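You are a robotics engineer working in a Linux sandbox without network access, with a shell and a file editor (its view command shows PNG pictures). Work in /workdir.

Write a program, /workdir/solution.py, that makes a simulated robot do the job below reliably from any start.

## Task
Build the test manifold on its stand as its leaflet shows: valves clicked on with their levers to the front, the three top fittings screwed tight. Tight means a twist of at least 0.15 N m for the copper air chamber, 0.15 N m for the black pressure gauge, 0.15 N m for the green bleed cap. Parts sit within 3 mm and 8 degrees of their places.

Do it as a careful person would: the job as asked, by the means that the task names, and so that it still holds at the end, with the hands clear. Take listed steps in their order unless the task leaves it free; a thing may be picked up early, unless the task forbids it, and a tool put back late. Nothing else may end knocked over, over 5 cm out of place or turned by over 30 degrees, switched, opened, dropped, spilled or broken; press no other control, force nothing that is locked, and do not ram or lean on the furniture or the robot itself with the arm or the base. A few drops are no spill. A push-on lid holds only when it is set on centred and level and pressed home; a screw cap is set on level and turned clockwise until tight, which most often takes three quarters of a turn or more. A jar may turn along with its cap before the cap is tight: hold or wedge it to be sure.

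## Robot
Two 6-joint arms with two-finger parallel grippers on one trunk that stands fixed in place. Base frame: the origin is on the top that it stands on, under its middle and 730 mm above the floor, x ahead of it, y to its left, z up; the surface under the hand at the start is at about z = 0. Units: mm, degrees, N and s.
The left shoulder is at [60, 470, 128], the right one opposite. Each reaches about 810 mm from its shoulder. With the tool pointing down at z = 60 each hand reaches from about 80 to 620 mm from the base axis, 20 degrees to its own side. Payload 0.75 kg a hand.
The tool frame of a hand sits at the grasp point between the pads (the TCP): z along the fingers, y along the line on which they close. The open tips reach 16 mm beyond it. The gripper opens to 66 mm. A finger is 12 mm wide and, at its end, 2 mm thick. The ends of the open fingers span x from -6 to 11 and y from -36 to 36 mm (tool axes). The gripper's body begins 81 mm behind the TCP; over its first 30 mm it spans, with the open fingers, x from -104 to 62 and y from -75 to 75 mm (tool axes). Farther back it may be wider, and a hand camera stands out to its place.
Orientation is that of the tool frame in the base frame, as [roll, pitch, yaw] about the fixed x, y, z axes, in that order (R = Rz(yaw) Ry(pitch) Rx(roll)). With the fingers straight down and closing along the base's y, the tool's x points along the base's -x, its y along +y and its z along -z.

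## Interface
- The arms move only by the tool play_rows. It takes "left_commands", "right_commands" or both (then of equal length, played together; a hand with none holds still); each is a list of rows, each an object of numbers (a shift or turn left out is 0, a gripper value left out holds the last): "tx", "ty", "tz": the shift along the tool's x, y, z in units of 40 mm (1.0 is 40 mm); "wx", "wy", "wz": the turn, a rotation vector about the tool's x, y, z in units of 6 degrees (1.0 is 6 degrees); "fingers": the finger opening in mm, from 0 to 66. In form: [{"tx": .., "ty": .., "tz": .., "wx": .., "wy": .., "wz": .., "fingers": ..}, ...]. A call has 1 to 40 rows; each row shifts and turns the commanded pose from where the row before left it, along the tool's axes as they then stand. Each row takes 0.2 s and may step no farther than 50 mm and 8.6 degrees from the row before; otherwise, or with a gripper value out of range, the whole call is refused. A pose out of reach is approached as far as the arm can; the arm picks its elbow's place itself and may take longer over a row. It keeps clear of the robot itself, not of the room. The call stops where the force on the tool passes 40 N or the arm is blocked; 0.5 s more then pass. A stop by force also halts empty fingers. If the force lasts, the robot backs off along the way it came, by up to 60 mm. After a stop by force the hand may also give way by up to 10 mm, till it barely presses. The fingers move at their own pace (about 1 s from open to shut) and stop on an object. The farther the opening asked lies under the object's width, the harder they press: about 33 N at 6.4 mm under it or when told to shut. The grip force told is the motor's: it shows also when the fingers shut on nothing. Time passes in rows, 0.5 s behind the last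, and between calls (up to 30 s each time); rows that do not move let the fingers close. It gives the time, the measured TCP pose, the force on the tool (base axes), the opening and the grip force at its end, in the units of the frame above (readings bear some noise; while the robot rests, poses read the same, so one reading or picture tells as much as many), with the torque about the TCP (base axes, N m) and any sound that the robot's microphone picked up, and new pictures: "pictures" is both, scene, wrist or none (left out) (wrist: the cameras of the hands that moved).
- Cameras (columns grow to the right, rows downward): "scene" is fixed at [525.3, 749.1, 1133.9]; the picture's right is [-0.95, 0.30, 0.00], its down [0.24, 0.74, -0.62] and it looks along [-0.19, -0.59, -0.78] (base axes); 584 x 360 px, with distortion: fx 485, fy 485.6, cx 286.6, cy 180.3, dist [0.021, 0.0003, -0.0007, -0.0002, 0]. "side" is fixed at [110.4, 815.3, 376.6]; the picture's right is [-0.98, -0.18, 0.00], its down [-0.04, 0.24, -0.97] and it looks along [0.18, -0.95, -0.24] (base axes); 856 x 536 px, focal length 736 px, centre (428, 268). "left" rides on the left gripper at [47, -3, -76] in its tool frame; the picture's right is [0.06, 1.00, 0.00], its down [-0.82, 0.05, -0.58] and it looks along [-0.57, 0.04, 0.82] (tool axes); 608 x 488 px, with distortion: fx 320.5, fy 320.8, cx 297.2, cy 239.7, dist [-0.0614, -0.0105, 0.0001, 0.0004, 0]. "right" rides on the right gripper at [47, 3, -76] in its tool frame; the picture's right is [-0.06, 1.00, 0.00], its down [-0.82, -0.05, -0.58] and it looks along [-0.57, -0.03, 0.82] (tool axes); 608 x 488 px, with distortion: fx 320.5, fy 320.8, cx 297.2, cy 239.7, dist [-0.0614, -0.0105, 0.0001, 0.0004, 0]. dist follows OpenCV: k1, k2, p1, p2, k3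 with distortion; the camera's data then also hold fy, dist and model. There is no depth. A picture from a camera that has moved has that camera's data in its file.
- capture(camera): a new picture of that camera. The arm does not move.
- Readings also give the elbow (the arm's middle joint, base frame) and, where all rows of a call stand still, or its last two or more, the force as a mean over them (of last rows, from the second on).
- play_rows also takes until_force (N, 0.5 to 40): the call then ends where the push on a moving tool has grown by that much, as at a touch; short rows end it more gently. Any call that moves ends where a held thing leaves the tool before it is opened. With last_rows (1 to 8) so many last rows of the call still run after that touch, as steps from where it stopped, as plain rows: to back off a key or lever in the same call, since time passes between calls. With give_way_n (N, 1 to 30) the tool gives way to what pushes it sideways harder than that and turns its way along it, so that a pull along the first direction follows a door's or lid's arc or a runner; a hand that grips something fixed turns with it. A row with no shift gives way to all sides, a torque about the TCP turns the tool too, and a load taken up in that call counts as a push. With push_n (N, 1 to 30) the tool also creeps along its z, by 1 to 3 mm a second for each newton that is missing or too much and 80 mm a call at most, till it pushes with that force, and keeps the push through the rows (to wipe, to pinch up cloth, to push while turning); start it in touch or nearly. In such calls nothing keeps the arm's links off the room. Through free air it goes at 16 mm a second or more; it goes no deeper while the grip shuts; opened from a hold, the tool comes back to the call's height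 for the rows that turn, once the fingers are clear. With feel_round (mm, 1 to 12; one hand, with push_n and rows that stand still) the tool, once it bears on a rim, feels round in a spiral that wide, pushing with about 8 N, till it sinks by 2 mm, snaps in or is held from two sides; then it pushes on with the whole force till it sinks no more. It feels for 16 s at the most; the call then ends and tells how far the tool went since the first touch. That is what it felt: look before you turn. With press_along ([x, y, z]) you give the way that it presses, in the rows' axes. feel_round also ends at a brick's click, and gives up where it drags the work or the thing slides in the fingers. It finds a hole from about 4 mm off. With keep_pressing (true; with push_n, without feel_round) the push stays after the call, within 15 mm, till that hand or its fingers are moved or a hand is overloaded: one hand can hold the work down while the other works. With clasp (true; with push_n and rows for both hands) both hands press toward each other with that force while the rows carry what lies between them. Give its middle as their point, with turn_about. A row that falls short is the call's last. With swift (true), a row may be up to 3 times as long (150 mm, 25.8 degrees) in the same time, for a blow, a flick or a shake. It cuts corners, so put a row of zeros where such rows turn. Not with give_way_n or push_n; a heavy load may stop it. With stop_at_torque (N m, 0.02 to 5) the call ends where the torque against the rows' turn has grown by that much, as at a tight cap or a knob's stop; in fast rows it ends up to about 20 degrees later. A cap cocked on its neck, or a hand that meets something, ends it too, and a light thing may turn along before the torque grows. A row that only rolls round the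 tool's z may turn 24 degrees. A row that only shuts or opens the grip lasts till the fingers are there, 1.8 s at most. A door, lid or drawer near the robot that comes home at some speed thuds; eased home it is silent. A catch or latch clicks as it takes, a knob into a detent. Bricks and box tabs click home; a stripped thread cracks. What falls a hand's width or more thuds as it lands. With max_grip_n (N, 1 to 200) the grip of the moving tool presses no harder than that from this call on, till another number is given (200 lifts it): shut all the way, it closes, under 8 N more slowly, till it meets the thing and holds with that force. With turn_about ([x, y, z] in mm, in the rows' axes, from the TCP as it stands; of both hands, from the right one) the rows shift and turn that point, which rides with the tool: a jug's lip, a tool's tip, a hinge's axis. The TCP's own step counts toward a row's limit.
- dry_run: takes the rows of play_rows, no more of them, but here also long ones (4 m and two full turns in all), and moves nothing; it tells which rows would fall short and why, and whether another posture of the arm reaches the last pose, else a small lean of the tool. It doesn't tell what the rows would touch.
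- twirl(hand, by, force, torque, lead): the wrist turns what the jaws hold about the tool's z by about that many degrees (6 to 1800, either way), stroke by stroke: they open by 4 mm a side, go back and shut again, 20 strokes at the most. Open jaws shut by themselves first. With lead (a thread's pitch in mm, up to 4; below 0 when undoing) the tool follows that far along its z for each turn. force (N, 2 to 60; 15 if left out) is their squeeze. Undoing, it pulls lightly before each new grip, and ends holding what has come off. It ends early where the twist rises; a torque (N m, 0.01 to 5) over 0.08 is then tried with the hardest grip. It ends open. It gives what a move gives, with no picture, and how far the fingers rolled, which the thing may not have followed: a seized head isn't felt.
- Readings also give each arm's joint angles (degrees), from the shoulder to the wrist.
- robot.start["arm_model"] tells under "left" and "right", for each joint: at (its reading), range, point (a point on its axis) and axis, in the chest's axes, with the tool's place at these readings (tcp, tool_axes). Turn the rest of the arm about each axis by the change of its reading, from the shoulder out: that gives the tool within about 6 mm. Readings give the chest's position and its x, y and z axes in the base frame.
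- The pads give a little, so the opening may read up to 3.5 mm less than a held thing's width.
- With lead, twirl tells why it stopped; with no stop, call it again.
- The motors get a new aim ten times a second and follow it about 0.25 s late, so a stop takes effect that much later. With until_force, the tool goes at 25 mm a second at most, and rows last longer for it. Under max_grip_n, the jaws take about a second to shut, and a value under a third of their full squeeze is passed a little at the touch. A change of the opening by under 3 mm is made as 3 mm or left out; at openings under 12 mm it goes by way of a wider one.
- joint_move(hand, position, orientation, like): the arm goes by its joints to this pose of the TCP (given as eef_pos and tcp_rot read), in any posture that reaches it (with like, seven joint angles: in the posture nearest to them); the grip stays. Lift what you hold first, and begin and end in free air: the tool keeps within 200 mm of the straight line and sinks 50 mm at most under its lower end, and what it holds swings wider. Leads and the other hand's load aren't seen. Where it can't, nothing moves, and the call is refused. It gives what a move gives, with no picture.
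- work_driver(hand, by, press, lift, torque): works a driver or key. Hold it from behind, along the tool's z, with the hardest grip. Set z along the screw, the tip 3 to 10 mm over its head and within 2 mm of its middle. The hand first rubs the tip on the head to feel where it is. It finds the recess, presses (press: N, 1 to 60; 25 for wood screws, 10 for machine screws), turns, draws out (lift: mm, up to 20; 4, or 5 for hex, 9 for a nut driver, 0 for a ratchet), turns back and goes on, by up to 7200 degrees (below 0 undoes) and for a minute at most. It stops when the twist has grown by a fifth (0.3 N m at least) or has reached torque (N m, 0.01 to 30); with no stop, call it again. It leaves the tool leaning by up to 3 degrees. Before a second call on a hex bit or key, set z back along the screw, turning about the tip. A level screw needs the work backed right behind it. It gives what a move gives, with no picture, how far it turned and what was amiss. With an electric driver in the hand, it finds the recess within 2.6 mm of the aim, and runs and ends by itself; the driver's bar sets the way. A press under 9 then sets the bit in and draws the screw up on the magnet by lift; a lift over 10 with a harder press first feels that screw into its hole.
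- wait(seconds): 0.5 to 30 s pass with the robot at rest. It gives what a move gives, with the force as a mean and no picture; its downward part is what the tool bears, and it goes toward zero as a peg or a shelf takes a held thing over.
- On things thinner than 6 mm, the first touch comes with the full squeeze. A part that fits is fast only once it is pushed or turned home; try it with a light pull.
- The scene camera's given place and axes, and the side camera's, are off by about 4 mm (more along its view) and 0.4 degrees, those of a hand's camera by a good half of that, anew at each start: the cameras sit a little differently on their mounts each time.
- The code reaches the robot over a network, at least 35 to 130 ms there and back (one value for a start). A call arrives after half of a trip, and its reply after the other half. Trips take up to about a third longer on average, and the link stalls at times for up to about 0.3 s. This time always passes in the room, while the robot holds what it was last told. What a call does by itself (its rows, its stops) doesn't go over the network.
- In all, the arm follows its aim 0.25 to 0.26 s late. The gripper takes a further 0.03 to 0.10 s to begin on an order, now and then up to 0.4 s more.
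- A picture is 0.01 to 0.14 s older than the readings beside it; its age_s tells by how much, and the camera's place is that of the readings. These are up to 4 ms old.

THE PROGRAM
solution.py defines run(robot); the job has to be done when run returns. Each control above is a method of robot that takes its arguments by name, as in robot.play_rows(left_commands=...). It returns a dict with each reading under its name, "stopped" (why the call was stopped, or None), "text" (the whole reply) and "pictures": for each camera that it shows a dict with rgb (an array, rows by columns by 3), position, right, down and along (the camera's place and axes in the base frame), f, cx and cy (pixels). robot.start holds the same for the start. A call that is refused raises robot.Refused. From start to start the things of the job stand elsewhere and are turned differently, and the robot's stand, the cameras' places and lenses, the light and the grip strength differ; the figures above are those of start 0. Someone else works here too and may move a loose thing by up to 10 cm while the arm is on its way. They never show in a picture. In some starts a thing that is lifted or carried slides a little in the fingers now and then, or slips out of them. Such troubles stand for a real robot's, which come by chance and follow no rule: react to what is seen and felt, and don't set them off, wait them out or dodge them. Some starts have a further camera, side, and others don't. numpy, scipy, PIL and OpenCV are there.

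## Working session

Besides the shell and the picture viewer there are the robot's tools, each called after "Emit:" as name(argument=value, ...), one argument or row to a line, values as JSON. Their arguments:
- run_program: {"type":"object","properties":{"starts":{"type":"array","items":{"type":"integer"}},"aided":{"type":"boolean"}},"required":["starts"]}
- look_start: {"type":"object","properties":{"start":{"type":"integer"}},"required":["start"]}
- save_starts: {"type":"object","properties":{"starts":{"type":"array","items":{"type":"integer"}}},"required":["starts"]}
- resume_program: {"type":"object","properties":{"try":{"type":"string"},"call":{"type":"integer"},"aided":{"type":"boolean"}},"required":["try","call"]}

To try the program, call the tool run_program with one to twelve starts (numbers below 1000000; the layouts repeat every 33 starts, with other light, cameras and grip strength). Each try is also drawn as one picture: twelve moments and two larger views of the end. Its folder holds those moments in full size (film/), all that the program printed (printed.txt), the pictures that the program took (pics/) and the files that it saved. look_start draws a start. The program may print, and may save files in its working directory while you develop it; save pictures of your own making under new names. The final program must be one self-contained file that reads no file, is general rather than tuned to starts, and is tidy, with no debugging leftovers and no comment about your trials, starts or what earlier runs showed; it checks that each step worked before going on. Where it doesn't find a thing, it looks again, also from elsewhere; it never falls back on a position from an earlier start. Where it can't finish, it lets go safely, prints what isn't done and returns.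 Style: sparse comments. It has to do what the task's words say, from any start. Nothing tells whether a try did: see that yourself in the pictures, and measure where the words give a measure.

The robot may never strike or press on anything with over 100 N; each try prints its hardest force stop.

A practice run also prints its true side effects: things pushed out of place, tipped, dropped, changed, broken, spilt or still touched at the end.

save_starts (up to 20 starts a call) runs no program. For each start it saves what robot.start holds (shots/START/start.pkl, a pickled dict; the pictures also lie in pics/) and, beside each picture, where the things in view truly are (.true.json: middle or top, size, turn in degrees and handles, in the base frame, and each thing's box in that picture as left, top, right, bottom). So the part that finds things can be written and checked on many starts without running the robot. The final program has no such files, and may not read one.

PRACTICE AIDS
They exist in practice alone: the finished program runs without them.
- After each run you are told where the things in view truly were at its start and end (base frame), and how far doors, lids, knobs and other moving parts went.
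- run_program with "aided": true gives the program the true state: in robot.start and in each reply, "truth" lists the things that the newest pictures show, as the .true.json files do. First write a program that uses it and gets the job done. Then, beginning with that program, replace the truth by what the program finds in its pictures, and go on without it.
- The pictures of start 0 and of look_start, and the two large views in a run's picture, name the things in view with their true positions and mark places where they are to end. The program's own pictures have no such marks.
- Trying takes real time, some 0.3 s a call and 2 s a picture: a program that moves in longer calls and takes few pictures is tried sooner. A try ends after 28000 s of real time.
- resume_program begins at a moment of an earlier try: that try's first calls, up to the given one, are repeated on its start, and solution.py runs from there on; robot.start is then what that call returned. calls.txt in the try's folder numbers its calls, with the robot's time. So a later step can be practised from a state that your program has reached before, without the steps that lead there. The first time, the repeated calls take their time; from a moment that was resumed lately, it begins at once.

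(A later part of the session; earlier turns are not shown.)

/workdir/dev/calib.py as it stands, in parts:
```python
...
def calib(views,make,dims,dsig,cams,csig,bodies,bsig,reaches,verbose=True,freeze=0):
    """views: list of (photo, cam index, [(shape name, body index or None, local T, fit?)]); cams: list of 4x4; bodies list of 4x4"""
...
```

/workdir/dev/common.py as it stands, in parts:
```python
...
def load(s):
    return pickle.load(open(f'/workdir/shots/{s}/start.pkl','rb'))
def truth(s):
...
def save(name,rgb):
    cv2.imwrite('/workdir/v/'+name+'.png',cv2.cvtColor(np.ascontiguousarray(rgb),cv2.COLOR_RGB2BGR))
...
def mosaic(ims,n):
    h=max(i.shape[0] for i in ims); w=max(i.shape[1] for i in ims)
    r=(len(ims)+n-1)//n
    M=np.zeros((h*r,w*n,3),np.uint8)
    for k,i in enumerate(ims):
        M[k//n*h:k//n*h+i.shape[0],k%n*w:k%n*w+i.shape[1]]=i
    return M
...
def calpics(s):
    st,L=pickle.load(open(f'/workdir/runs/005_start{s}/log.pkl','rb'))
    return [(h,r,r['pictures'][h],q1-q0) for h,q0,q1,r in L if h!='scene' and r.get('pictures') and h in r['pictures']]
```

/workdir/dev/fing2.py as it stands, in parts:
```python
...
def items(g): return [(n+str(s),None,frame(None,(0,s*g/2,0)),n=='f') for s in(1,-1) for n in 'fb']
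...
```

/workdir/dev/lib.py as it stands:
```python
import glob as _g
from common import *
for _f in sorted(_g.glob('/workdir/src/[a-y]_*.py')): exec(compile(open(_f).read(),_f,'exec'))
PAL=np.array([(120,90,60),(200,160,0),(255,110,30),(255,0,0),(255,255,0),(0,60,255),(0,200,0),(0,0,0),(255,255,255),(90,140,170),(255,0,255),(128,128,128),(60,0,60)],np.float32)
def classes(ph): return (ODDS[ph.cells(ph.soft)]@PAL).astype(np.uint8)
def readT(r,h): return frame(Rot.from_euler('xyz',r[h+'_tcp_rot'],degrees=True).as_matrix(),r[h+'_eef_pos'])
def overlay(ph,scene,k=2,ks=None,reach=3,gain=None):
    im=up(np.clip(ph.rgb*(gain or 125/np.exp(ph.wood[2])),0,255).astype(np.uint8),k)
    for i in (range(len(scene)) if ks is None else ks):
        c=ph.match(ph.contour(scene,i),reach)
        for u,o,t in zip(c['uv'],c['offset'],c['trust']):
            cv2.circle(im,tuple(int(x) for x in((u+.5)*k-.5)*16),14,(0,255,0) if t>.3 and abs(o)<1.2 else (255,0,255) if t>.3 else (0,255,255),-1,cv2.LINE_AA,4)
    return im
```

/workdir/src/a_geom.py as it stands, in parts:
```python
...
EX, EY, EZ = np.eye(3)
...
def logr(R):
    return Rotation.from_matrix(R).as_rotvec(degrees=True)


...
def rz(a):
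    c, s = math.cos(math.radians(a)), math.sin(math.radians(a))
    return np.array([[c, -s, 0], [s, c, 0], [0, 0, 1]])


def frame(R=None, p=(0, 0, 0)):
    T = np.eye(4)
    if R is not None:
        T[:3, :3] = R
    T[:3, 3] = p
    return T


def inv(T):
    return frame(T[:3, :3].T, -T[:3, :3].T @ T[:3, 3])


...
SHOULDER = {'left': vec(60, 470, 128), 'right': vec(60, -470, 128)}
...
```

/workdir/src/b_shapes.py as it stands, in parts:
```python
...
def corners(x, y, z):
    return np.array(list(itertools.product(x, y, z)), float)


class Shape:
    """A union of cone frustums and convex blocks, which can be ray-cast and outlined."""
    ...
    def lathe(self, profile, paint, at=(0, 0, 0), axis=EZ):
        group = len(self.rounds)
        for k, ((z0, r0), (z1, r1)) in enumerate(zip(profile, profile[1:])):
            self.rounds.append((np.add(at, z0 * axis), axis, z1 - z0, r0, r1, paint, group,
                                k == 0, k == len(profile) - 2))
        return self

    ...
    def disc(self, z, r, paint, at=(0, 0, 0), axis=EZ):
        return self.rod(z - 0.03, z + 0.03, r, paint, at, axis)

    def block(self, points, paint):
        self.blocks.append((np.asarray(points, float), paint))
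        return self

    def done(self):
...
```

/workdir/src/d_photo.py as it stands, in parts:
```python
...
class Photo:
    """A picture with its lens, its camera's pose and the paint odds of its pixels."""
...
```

View /workdir/v/a.png

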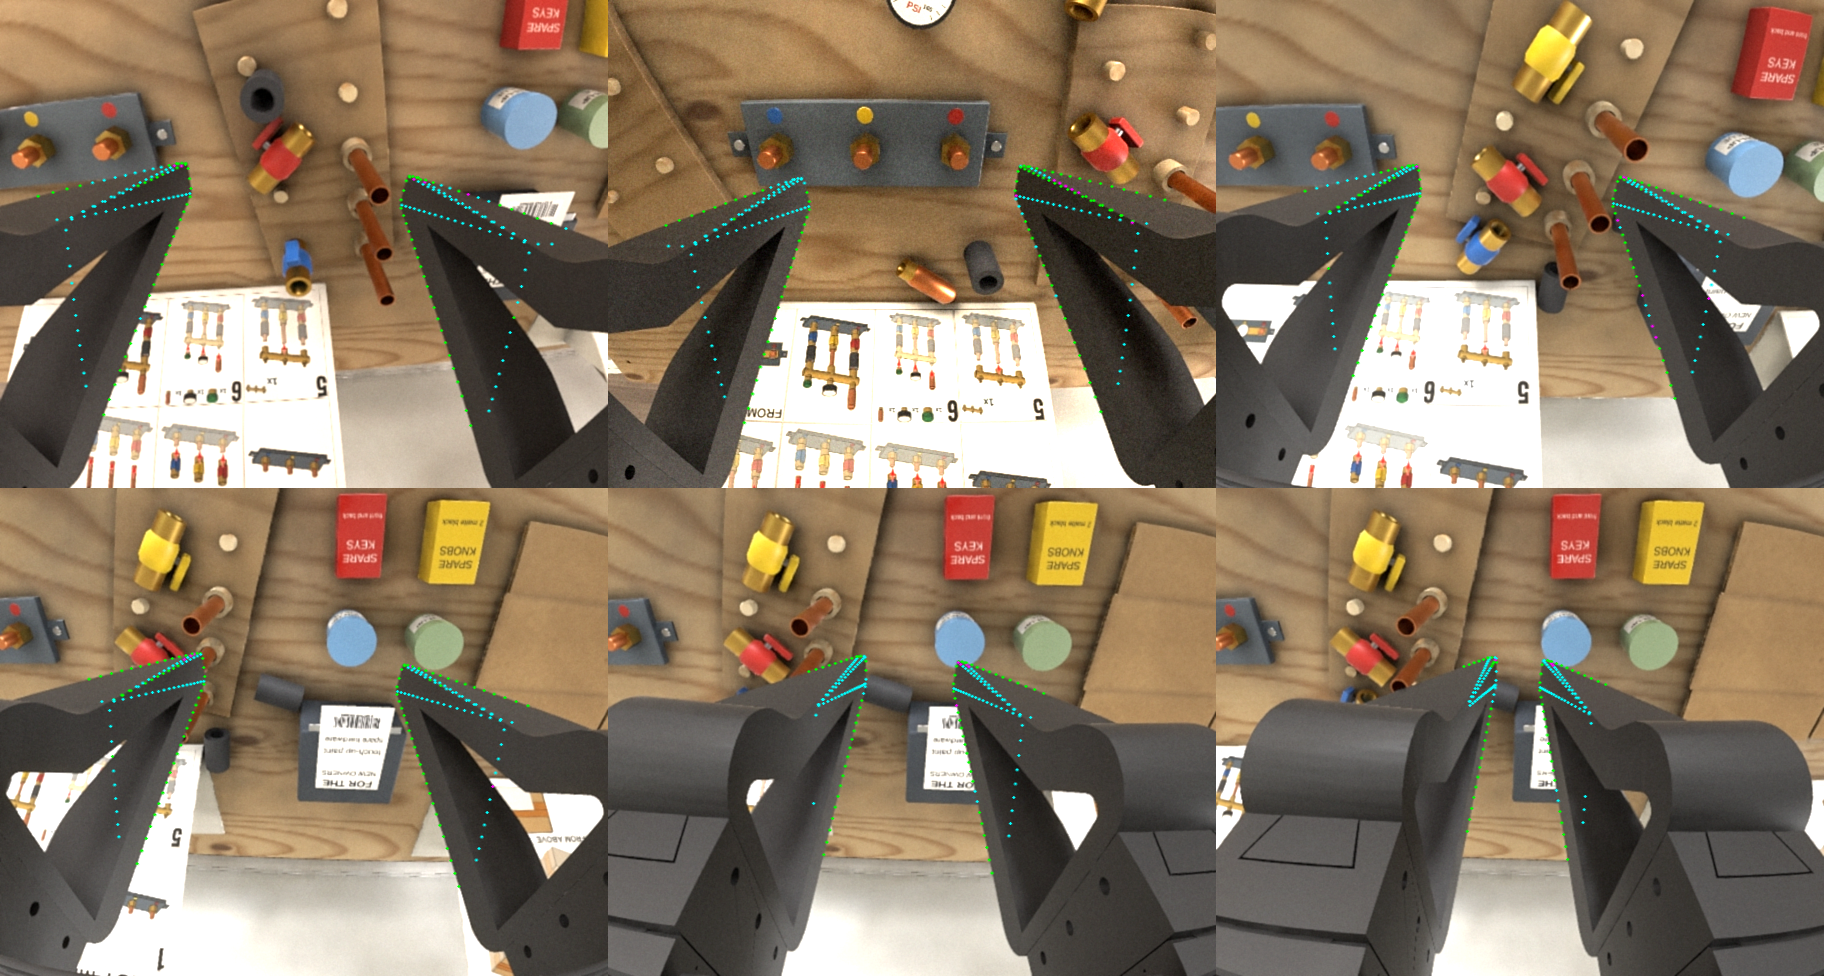

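```bash
cd /workdir/dev; cat > parts_dims.py <<'E'
from calib import *
def hexa(r,z,y,ph=0): return [(r*math.cos(math.radians(a+ph)),y+r*math.sin(math.radians(a+ph)),zz) for a in range(0,360,60) for zz in z]
def make(d):
    g=type('D',(),d);o={}
    s=Shape().block(corners((-g.sx,g.sx),(-g.sy,g.sy),(0,12)),STEEL)
    for y,c in((g.pitch,RED),(0,YELLOW),(-g.pitch,BLUE)):
        s.block(hexa(g.nr,(11.9,g.nz),y,g.nph),BRASS).rod(g.nz,g.uz,g.ur,COPPER,(0,y,0)).disc(12.1,g.dr,c,(g.dx,y,0))
    for k in(1,-1): s.block(corners((-g.ex,g.ex),(k*g.sy,k*g.ey),(0,g.ez)),STEEL).rod(g.ez,g.bz,g.br,WHITE,(0,k*g.by,0))
    o['stand']=s.done()
    for n,c in(('red',RED),('yellow',YELLOW),('blue',BLUE)):
        o[n]=Shape().rod(-35,g.v0,g.vr,BRASS).rod(g.v1,35,g.vr,BRASS).lathe([(g.v0,g.vr1),(g.v2,g.vR),(g.v3,g.vR),(g.v1,g.vr1)],c).block(corners((g.l0,g.l1),(-g.ly,g.ly),(g.lz0,g.lz1)),c).rod(15,g.l0,3,HOLE,axis=EX).disc(35,g.vb,HOLE).disc(-35,g.vb,HOLE).done()
    o['pipe']=Shape().rod(-50,50,g.pr,COPPER).disc(50,g.pb,HOLE).disc(-50,g.pb,HOLE).done()
    o['cup']=Shape().rod(-50,g.cupz,g.cupr,WOOD).done()
    o['sleeve']=Shape().rod(-g.fz,g.fz,g.fr,DARK).disc(g.fz,g.fb,HOLE).disc(-g.fz,g.fb,HOLE).done()
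    s=Shape().rod(-g.hl,g.hl,g.hr,BRASS,(0,0,g.hz),EX)
    for x in(-g.pitch,0,g.pitch): s.rod(-32,g.hz,g.hs,BRASS,(x,0,0)).rod(g.hz,g.hz1,g.hb,BRASS,(x,0,0)).rod(g.hz1,g.hz2,g.hn,BRASS,(x,0,0)).disc(-32,8.5,HOLE,(x,0,0))
    o['header']=s.done()
    o['gauge']=Shape().rod(-19,g.g0,g.gn,BRASS).rod(g.g0,19,g.gr,DARK).disc(19.1,g.gf,WHITE).disc(-19,7.5,HOLE).done()
    o['cap']=Shape().rod(-14,g.c0,g.cn,BRASS).lathe([(g.c0,g.cr),(g.c1,g.cr),(14,g.cr1)],GREEN).disc(-14,7.5,HOLE).done()
    o['chamber']=Shape().rod(-38.5,g.a0,g.an,BRASS).lathe([(g.a0,g.ar0),(g.a1,g.ar),(g.a2,g.ar),(g.a3,g.ar3),(g.a4,g.ar4)],COPPER).disc(-38.5,7.5,HOLE).done()
    P=np.array([[8.4,0,16.1],[8.4,2.2,16.1],[-1.5,0,16.3],[-1.5,2.2,16.3],[18.5,4,-33],[17.5,22.4,-30],[-24.4,6.3,-47],[-24,22,-40]])
    for s in (1,-1): o['f%d'%s]=Shape().block((P+(P-P.mean(0))*[.1,.1,.03])*[1,s,1],HIDDEN).rod(3,26,15,HIDDEN,(20,0,-53),s*EY).block(corners((-25,24),(3*s,26*s),(-75,-46)),HIDDEN).done()
    return o
DIMS=dict(sx=40,sy=110,pitch=80,nr=14,nz=26,nph=0,uz=44,ur=7.5,dr=6,dx=-28,ex=10,ey=130,ez=4,bz=7,br=4,by=121,
 v0=-14,v1=14,vr=12,vr1=13.5,v2=-7,v3=7,vR=16,l0=22,l1=29,ly=6,lz0=-9,lz1=27,vb=8.5,pr=8,pb=6.8,cupz=-33,cupr=13,fz=27,fr=17,fb=9.5,
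 hl=100,hr=13,hz=0,hs=12,hz1=18,hb=10,hz2=32,hn=6.5,g0=-3,gn=11,gr=25,gf=23,c0=0,cn=11,cr=15,c1=12,cr1=13,a0=-22,an=11.5,ar0=11.5,a1=-16,ar=13.5,a2=26,a3=34,ar3=10.5,a4=38.5,ar4=4)
if os.path.exists('dims.json'): DIMS.update(json.load(open('dims.json')))
NM={'black pressure gauge':'gauge','blue shut-off valve':'blue','red shut-off valve':'red','yellow shut-off valve':'yellow','brass header':'header','copper air chamber':'chamber','foam pipe sleeve':'sleeve','green bleed cap':'cap','copper pipe':'pipe'}
def mount(st,h):
    ph=Photo(st['pictures'][h]);M=inv(readT(st,h))@ph.told
    P=np.array([[8.4,0,16.1],[8.4,2.2,16.1],[-1.5,0,16.3],[-1.5,2.2,16.3],[18.5,4,-33],[17.5,22.4,-30],[-24.4,6.3,-47],[-24,22,-40]])
    S={}
    for s in(1,-1):
        S['f%d'%s]=Shape().block(P*[1,s,1],DARK).done();S['b%d'%s]=Shape().rod(3,26,15,HIDDEN,(20,0,-53),s*EY).block(corners((-25,24),(3*s,26*s),(-75,-46)),HIDDEN).done()
    it=[(n+str(s),None,frame(None,(0,s*33,0)),n=='f') for s in(1,-1) for n in 'fb']
    return calib([(ph,0,it)],lambda d:S,{},{},[M],[2,2,2,.25,.25,.25],[],[],[14,14,10,8,6,4,3,3],False)[1][0]
if __name__=='__main__':
    views=[];cams=[];bodies=[];bsig=[];meta=[];bn=[]
    for s,xy in((10,(360,-91)),(23,(364,-98)),(28,(372,-86))):
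        it=[('stand',len(bodies),np.eye(4),True)];bodies.append(frame(None,(*xy,0)));bsig.append([6,6,.01,.01,.01,2]);bn.append('stand')
        for t in truth(s):
            n=NM.get(t['name'])
            if n and t['tilt']==0:
                T=frame(rz(t['yaw']),t['centre'])
                if n in('red','blue','yellow'): T=T@frame(rz(-90))@frame(None,(-6.5,0,0))
                it.append((n,len(bodies),np.eye(4),True))
                if n=='pipe': it.append(('cup',len(bodies),np.eye(4),False))
                bodies.append(T);bsig.append([.5,.5,.3,.1,.1,.5] if n not in('red','blue','yellow') else [2,2,.3,.1,.1,5]);bn.append(n)
        M={h:mount(load(s),h) for h in SHOULDER}
        for h,r,p,dq in calpics(s):
            cams.append(readT(r,h)@M[h]);meta.append((s,h,{k:v for k,v in r.items() if k!='pictures'},dq,M[h]))
            views.append([Photo(p),len(cams)-1,it,inv(M[h])])
    ds={k:3 for k in DIMS if k[0]!='a'};ds.update(nph=20,cupz=0,cupr=0,pitch=.3)
    def attach():
        return [(v[0],v[1],v[2]+[('f%d'%s,None,cams[v[1]]@v[3]@frame(None,(0,33*s,0)),False) for s in(1,-1)]) for v in views]
    if os.path.exists('cal.pkl'): cams=pickle.load(open('cal.pkl','rb'))[1]
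    else:
        for k in range(2):
            for i,v in enumerate(attach()):
                S=make(DIMS) if i==0 else S
                cams[i]=calib([(v[0],0,v[2])],lambda d:S,{},{},[cams[i]],[8,8,8,2,2,2],bodies[:0],[],[] ,False)[1][0] if 0 else calib([(v[0],0,[(n,None,(bodies[b]@T if b is not None else T),f) for n,b,T,f in v[2]])],lambda d:S,{},{},[cams[i]],[8,8,8,2,2,2],[],[],[[30,24,18,14],[10,7,5]][k],False)[1][0]
    d,cams,b2,stat,sd=calib(attach(),make,DIMS,ds,cams,[10,10,10,3,3,3],bodies,bsig,[8,6,5,4,3,3])
    json.dump({k:round(float(v),2) for k,v in d.items()},open('dims.json','w'))
    pickle.dump((meta,cams,stat,sd,b2,bn),open('cal.pkl','wb'))
    print([round(a/max(b,1),1) for a,b in stat])
    for n,a,b in zip(bn,bodies,b2):
        if n in('stand','blue','header'): print(n,b[:3,3],b[:3,3]-a[:3,3],logr(b[:3,:3]))
    S=make(d);A=attach()
    save('a',mosaic([overlay(v[0],[(S[n],(b2[b]@T if b is not None else T)) for n,b,T,_ in v[2]],2)[:600,200:1100] for v in [A[i] for i in (14,20,72+35,144+3)]],2))
E
time python3 parts_dims.py
```

```text
0 8 med 0.8 inl 0.403
1 6 med 0.47 inl 0.499
2 5 med 0.41 inl 0.534
3 4 med 0.42 inl 0.563
4 3 med 0.36 inl 0.598
5 3 med 0.32 inl 0.603
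sx=38.8(0.0) sy=109.8(0.1) pitch=80.1(0.0) nr=13.9(0.0) nz=29.6(0.1) nph=0.0(0.2) uz=48.8(0.1) ur=7.5(0.0) dr=6.9(0.0) dx=-28.3(0.0) ex=11.1(0.1) ey=131.7(0.1) ez=4.8(0.2) bz=6.4(0.1) br=4.8(0.0) by=122.1(0.1) v0=-15.2(0.1) v1=15.2(0.1) vr=13.3(0.0) vr1=13.3(0.1) v2=-10.4(0.2) v3=5.9(0.4) vR=15.9(0.0) l0=21.5(0.1) l1=28.7(0.1) ly=6.5(0.1) lz0=-8.1(0.2) lz1=26.4(0.2) vb=9.2(0.1) pr=7.6(0.0) pb=6.7(0.1) fz=27.0(0.1) fr=16.8(0.0) fb=9.2(0.1) hl=99.6(0.1) hr=12.6(0.0) hz=2.0(0.1) hs=13.1(0.0) hz1=20.3(0.1) hb=10.3(0.0) hz2=32.0(0.1) hn=5.1(0.1) g0=-1.0(0.1) gn=11.4(0.2) gr=24.7(0.0) gf=22.2(0.0) c0=0.9(0.1) cn=11.2(0.1) cr=15.1(0.0) c1=10.7(0.2) cr1=13.5(0.1)
[np.float64(0.7), np.float64(0.7), np.float64(0.7), np.float64(0.7), np.float64(0.7), np.float64(0.7), np.float64(0.7), np.float64(0.7), np.float64(0.7), np.float64(0.8), np.float64(0.1), np.float64(0.7), np.float64(0.7), np.float64(0.8), np.float64(0.7), np.float64(0.7), np.float64(0.7), np.float64(0.6), np.float64(0.7), np.float64(0.7), np.float64(0.7), np.float64(0.7), np.float64(0.7), np.float64(0.7), np.float64(0.7), np.float64(0.6), np.float64(0.7), np.float64(0.8), np.float64(0.7), np.float64(0.8), np.float64(0.8), np.float64(0.7), np.float64(0.8), np.float64(0.7), np.float64(0.7), np.float64(0.1), np.float64(0.8), np.float64(0.7), np.float64(0.6), np.float64(0.7), np.float64(0.7), np.float64(0.7), np.float64(0.7), np.float64(0.7), np.float64(0.7), np.float64(0.7), np.float64(0.7), np.float64(0.7), np.float64(0.6), np.float64(0.6), np.float64(0.7), np.float64(0.6), np.float64(0.7), np.float64(0.8), np.float64(0.7), np.float64(0.6), np.float64(0.7), np.float64(0.7), np.float64(0.7), np.float64(0.7), np.float64(0.7), np.float64(0.7), np.float64(0.7), np.float64(0.5), np.float64(0.7), np.float64(0.7), np.float64(0.7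), np.float64(0.7), np.float64(0.7), np.float64(0.7), np.float64(0.7), np.float64(0.7), np.float64(0.6), np.float64(0.7), np.float64(0.6), np.float64(0.7), np.float64(0.6), np.float64(0.6), np.float64(0.6), np.float64(0.6), np.float64(0.6), np.float64(0.6), np.float64(0.5), np.float64(0.6), np.float64(0.6), np.float64(0.6), np.float64(0.6), np.float64(0.6), np.float64(0.5), np.float64(0.6), np.float64(0.7), np.float64(0.6), np.float64(0.7), np.float64(0.7), np.float64(0.6), np.float64(0.6), np.float64(0.6), np.float64(0.7), np.float64(0.7), np.float64(0.7), np.float64(0.6), np.float64(0.7), np.float64(0.7), np.float64(0.5), np.float64(0.6), np.float64(0.7), np.float64(0.6), np.float64(0.6), np.float64(0.1), np.float64(0.3), np.float64(0.1), np.float64(0.3), np.float64(0.5), np.float64(0.6), np.float64(0.1), np.float64(0.6), np.float64(0.6), np.float64(0.7), np.float64(0.6), np.float64(0.6), np.float64(0.7), np.float64(0.1), np.float64(0.1), np.float64(0.1), np.float64(0.5), np.float64(0.6), np.float64(0.1), np.float64(0.3), np.float64(0.4), np.float64(0.6), np.float64(0.6), np.float64(0.5), np.float64(0.5), np.float64(0.5), np.float64(0.5), np.float64(0.1), np.float64(0.5), np.float64(0.1), np.float64(0.6), np.float64(0.6), np.float64(0.6), np.float64(0.0), np.float64(0.2), np.float64(0.1), np.float64(0.7), np.float64(0.7), np.float64(0.6), np.float64(0.7), np.float64(0.6), np.float64(0.4), np.float64(0.7), np.float64(0.5), np.float64(0.7), np.float64(0.5), np.float64(0.7), np.float64(0.6), np.float64(0.7), np.float64(0.7), np.float64(0.7), np.float64(0.6), np.float64(0.7), np.float64(0.6), np.float64(0.7), np.float64(0.3), np.float64(0.7), np.float64(0.0), np.float64(0.6), np.float64(0.7), np.float64(0.7), np.float64(0.7), np.float64(0.6), np.float64(0.1), np.float64(0.7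), np.float64(0.6), np.float64(0.7), np.float64(0.7), np.float64(0.6), np.float64(0.7), np.float64(0.6), np.float64(0.6), np.float64(0.5), np.float64(0.7), np.float64(0.0), np.float64(0.6), np.float64(0.4), np.float64(0.7), np.float64(0.6), np.float64(0.2), np.float64(0.7), np.float64(0.4), np.float64(0.6), np.float64(0.6), np.float64(0.7), np.float64(0.1), np.float64(0.7), np.float64(0.7), np.float64(0.7), np.float64(0.7), np.float64(0.7), np.float64(0.7), np.float64(0.7), np.float64(0.6), np.float64(0.7), np.float64(0.7), np.float64(0.2), np.float64(0.7), np.float64(0.6), np.float64(0.5), np.float64(0.1), np.float64(0.7), np.float64(0.7), np.float64(0.6), np.float64(0.7), np.float64(0.8), np.float64(0.7), np.float64(0.5)]
stand [360.07 -90.18   0.  ] [0.07 0.82 0.  ] [ 0.   -0.   -0.02]
header [452.4  -74.12  31.53] [ 0.4  -0.12 -0.47] [ -0.06   0.09 -75.48]
blue [489.8   87.27  47.07] [ 0.31 -0.39  0.07] [  0.12  -0.   176.97]
stand [360.11 -90.72   0.  ] [-3.89  7.28  0.  ] [ 0.   -0.   -0.02]
header [148.72 -86.41  31.74] [-0.28 -0.41 -0.26] [  0.02   0.1  109.15]
stand [360.29 -89.94   0.  ] [-11.71  -3.94   0.  ] [ 0.   -0.    0.04]
header [ 375.16 -456.96   31.76] [ 0.16  0.04 -0.24] [  -0.02    0.01 -160.77]
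blue [407.52 156.74  47.08] [ 0.3  -0.16  0.08] [  -0.02    0.1  -162.92]
real	2m7.343s
user	2m7.222s
sys	0m1.444s
```

View /workdir/v/a.png

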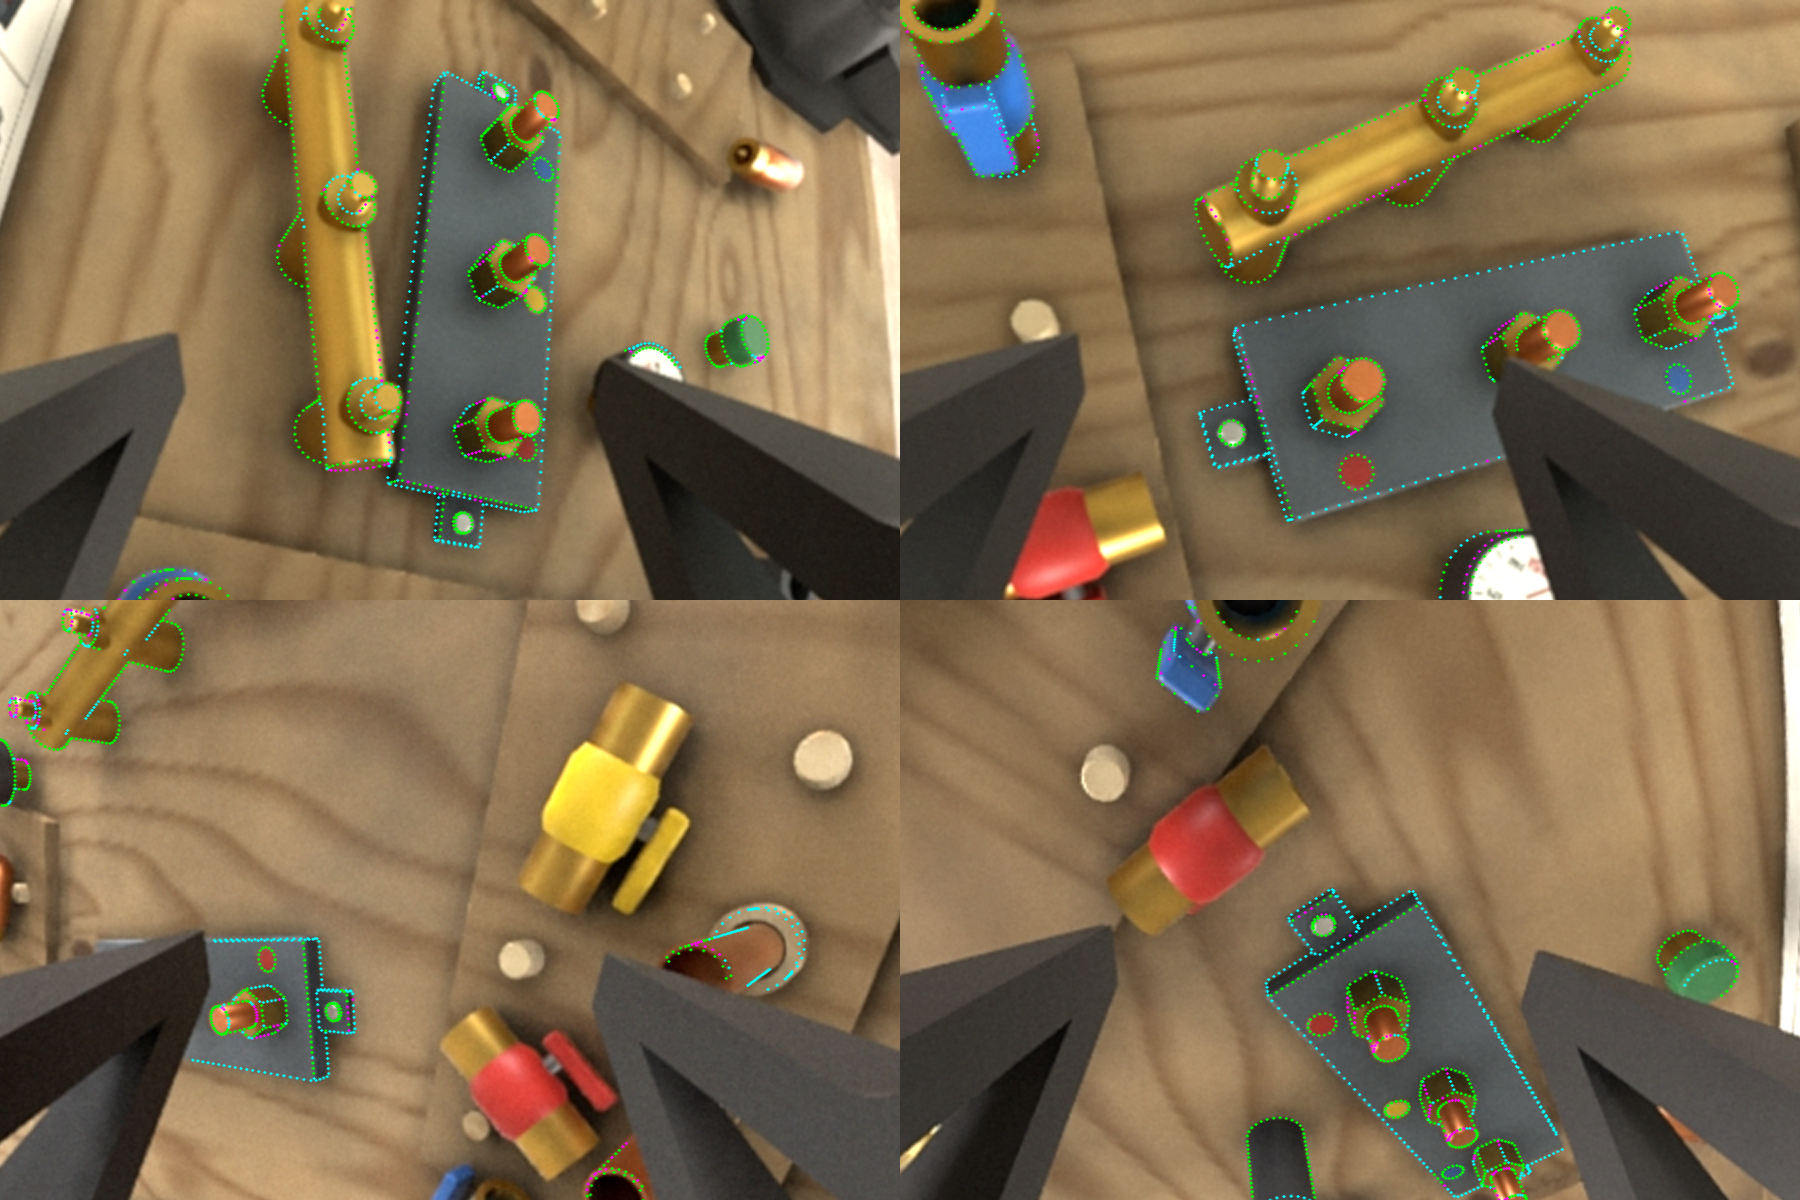

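```bash
cd /workdir; ls -la src dev runs; wc -l src/* dev/*.py
```

```text
dev:
total 63352
drwxr-xr-x 2 agent agent     4096 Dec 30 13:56 .
drwxr-xr-x 9 agent agent     4096 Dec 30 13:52 ..
-rw-r--r-- 1 agent agent   504342 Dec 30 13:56 cal.pkl
-rw-r--r-- 1 agent agent     2921 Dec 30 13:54 calib.py
-rw-r--r-- 1 agent agent     2046 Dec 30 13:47 common.py
-rw-r--r-- 1 agent agent      810 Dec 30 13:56 dims.json
-rw-r--r-- 1 agent agent     1162 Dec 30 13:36 err0.py
-rw-r--r-- 1 agent agent     2627 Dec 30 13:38 exp_cal.py
-rw-r--r-- 1 agent agent     2313 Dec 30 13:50 exp_fing.py
-rw-r--r-- 1 agent agent     1457 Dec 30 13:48 exp_head.py
-rw-r--r-- 1 agent agent     1100 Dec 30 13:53 fing.py
-rw-r--r-- 1 agent agent     1638 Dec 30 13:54 fing2.py
-rw-r--r-- 1 agent agent      790 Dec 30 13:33 kin0.py
-rw-r--r-- 1 agent agent      965 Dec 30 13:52 lib.py
-rw-r--r-- 1 agent agent     5875 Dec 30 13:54 parts_dims.py
-rw-r--r-- 1 agent agent     4249 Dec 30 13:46 sfm.py
-rw-r--r-- 1 agent agent 64282803 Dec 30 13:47 sfm10.pkl
-rw-r--r-- 1 agent agent      776 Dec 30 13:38 stiff.py
-rw-r--r-- 1 agent agent     2163 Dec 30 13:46 stiff2.py

runs:
total 36
drwxr-xr-x 9 agent agent 4096 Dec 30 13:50 .
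drwxr-xr-x 9 agent agent 4096 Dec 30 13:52 ..
drwxr-xr-x 4 agent agent 4096 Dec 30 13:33 003_start0
drwxr-xr-x 3 agent agent 4096 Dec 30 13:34 004_start22
drwxr-xr-x 4 agent agent 4096 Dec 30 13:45 005_start10
drwxr-xr-x 4 agent agent 4096 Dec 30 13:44 005_start23
drwxr-xr-x 4 agent agent 4096 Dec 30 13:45 005_start28
drwxr-xr-x 4 agent agent 4096 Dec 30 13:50 006_start23
drwxr-xr-x 4 agent agent 4096 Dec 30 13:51 007_start23

src:
total 36
drwxr-xr-x 2 agent agent 4096 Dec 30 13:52 .
drwxr-xr-x 9 agent agent 4096 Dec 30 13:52 ..
-rw-r--r-- 1 agent agent 4499 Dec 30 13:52 a_geom.py
-rw-r--r-- 1 agent agent 6334 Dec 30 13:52 b_shapes.py
-rw-r--r-- 1 agent agent 2202 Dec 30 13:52 c_paint.py
-rw-r--r-- 1 agent agent 6551 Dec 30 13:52 d_photo.py
  158 src/a_geom.py
  120 src/b_shapes.py
   52 src/c_paint.py
  126 src/d_photo.py
   42 dev/calib.py
   46 dev/common.py
   24 dev/err0.py
   58 dev/exp_cal.py
   46 dev/exp_fing.py
   32 dev/exp_head.py
   17 dev/fing.py
   27 dev/fing2.py
   19 dev/kin0.py
   13 dev/lib.py
   69 dev/parts_dims.py
   77 dev/sfm.py
   17 dev/stiff.py
   44 dev/stiff2.py
  987 total
```

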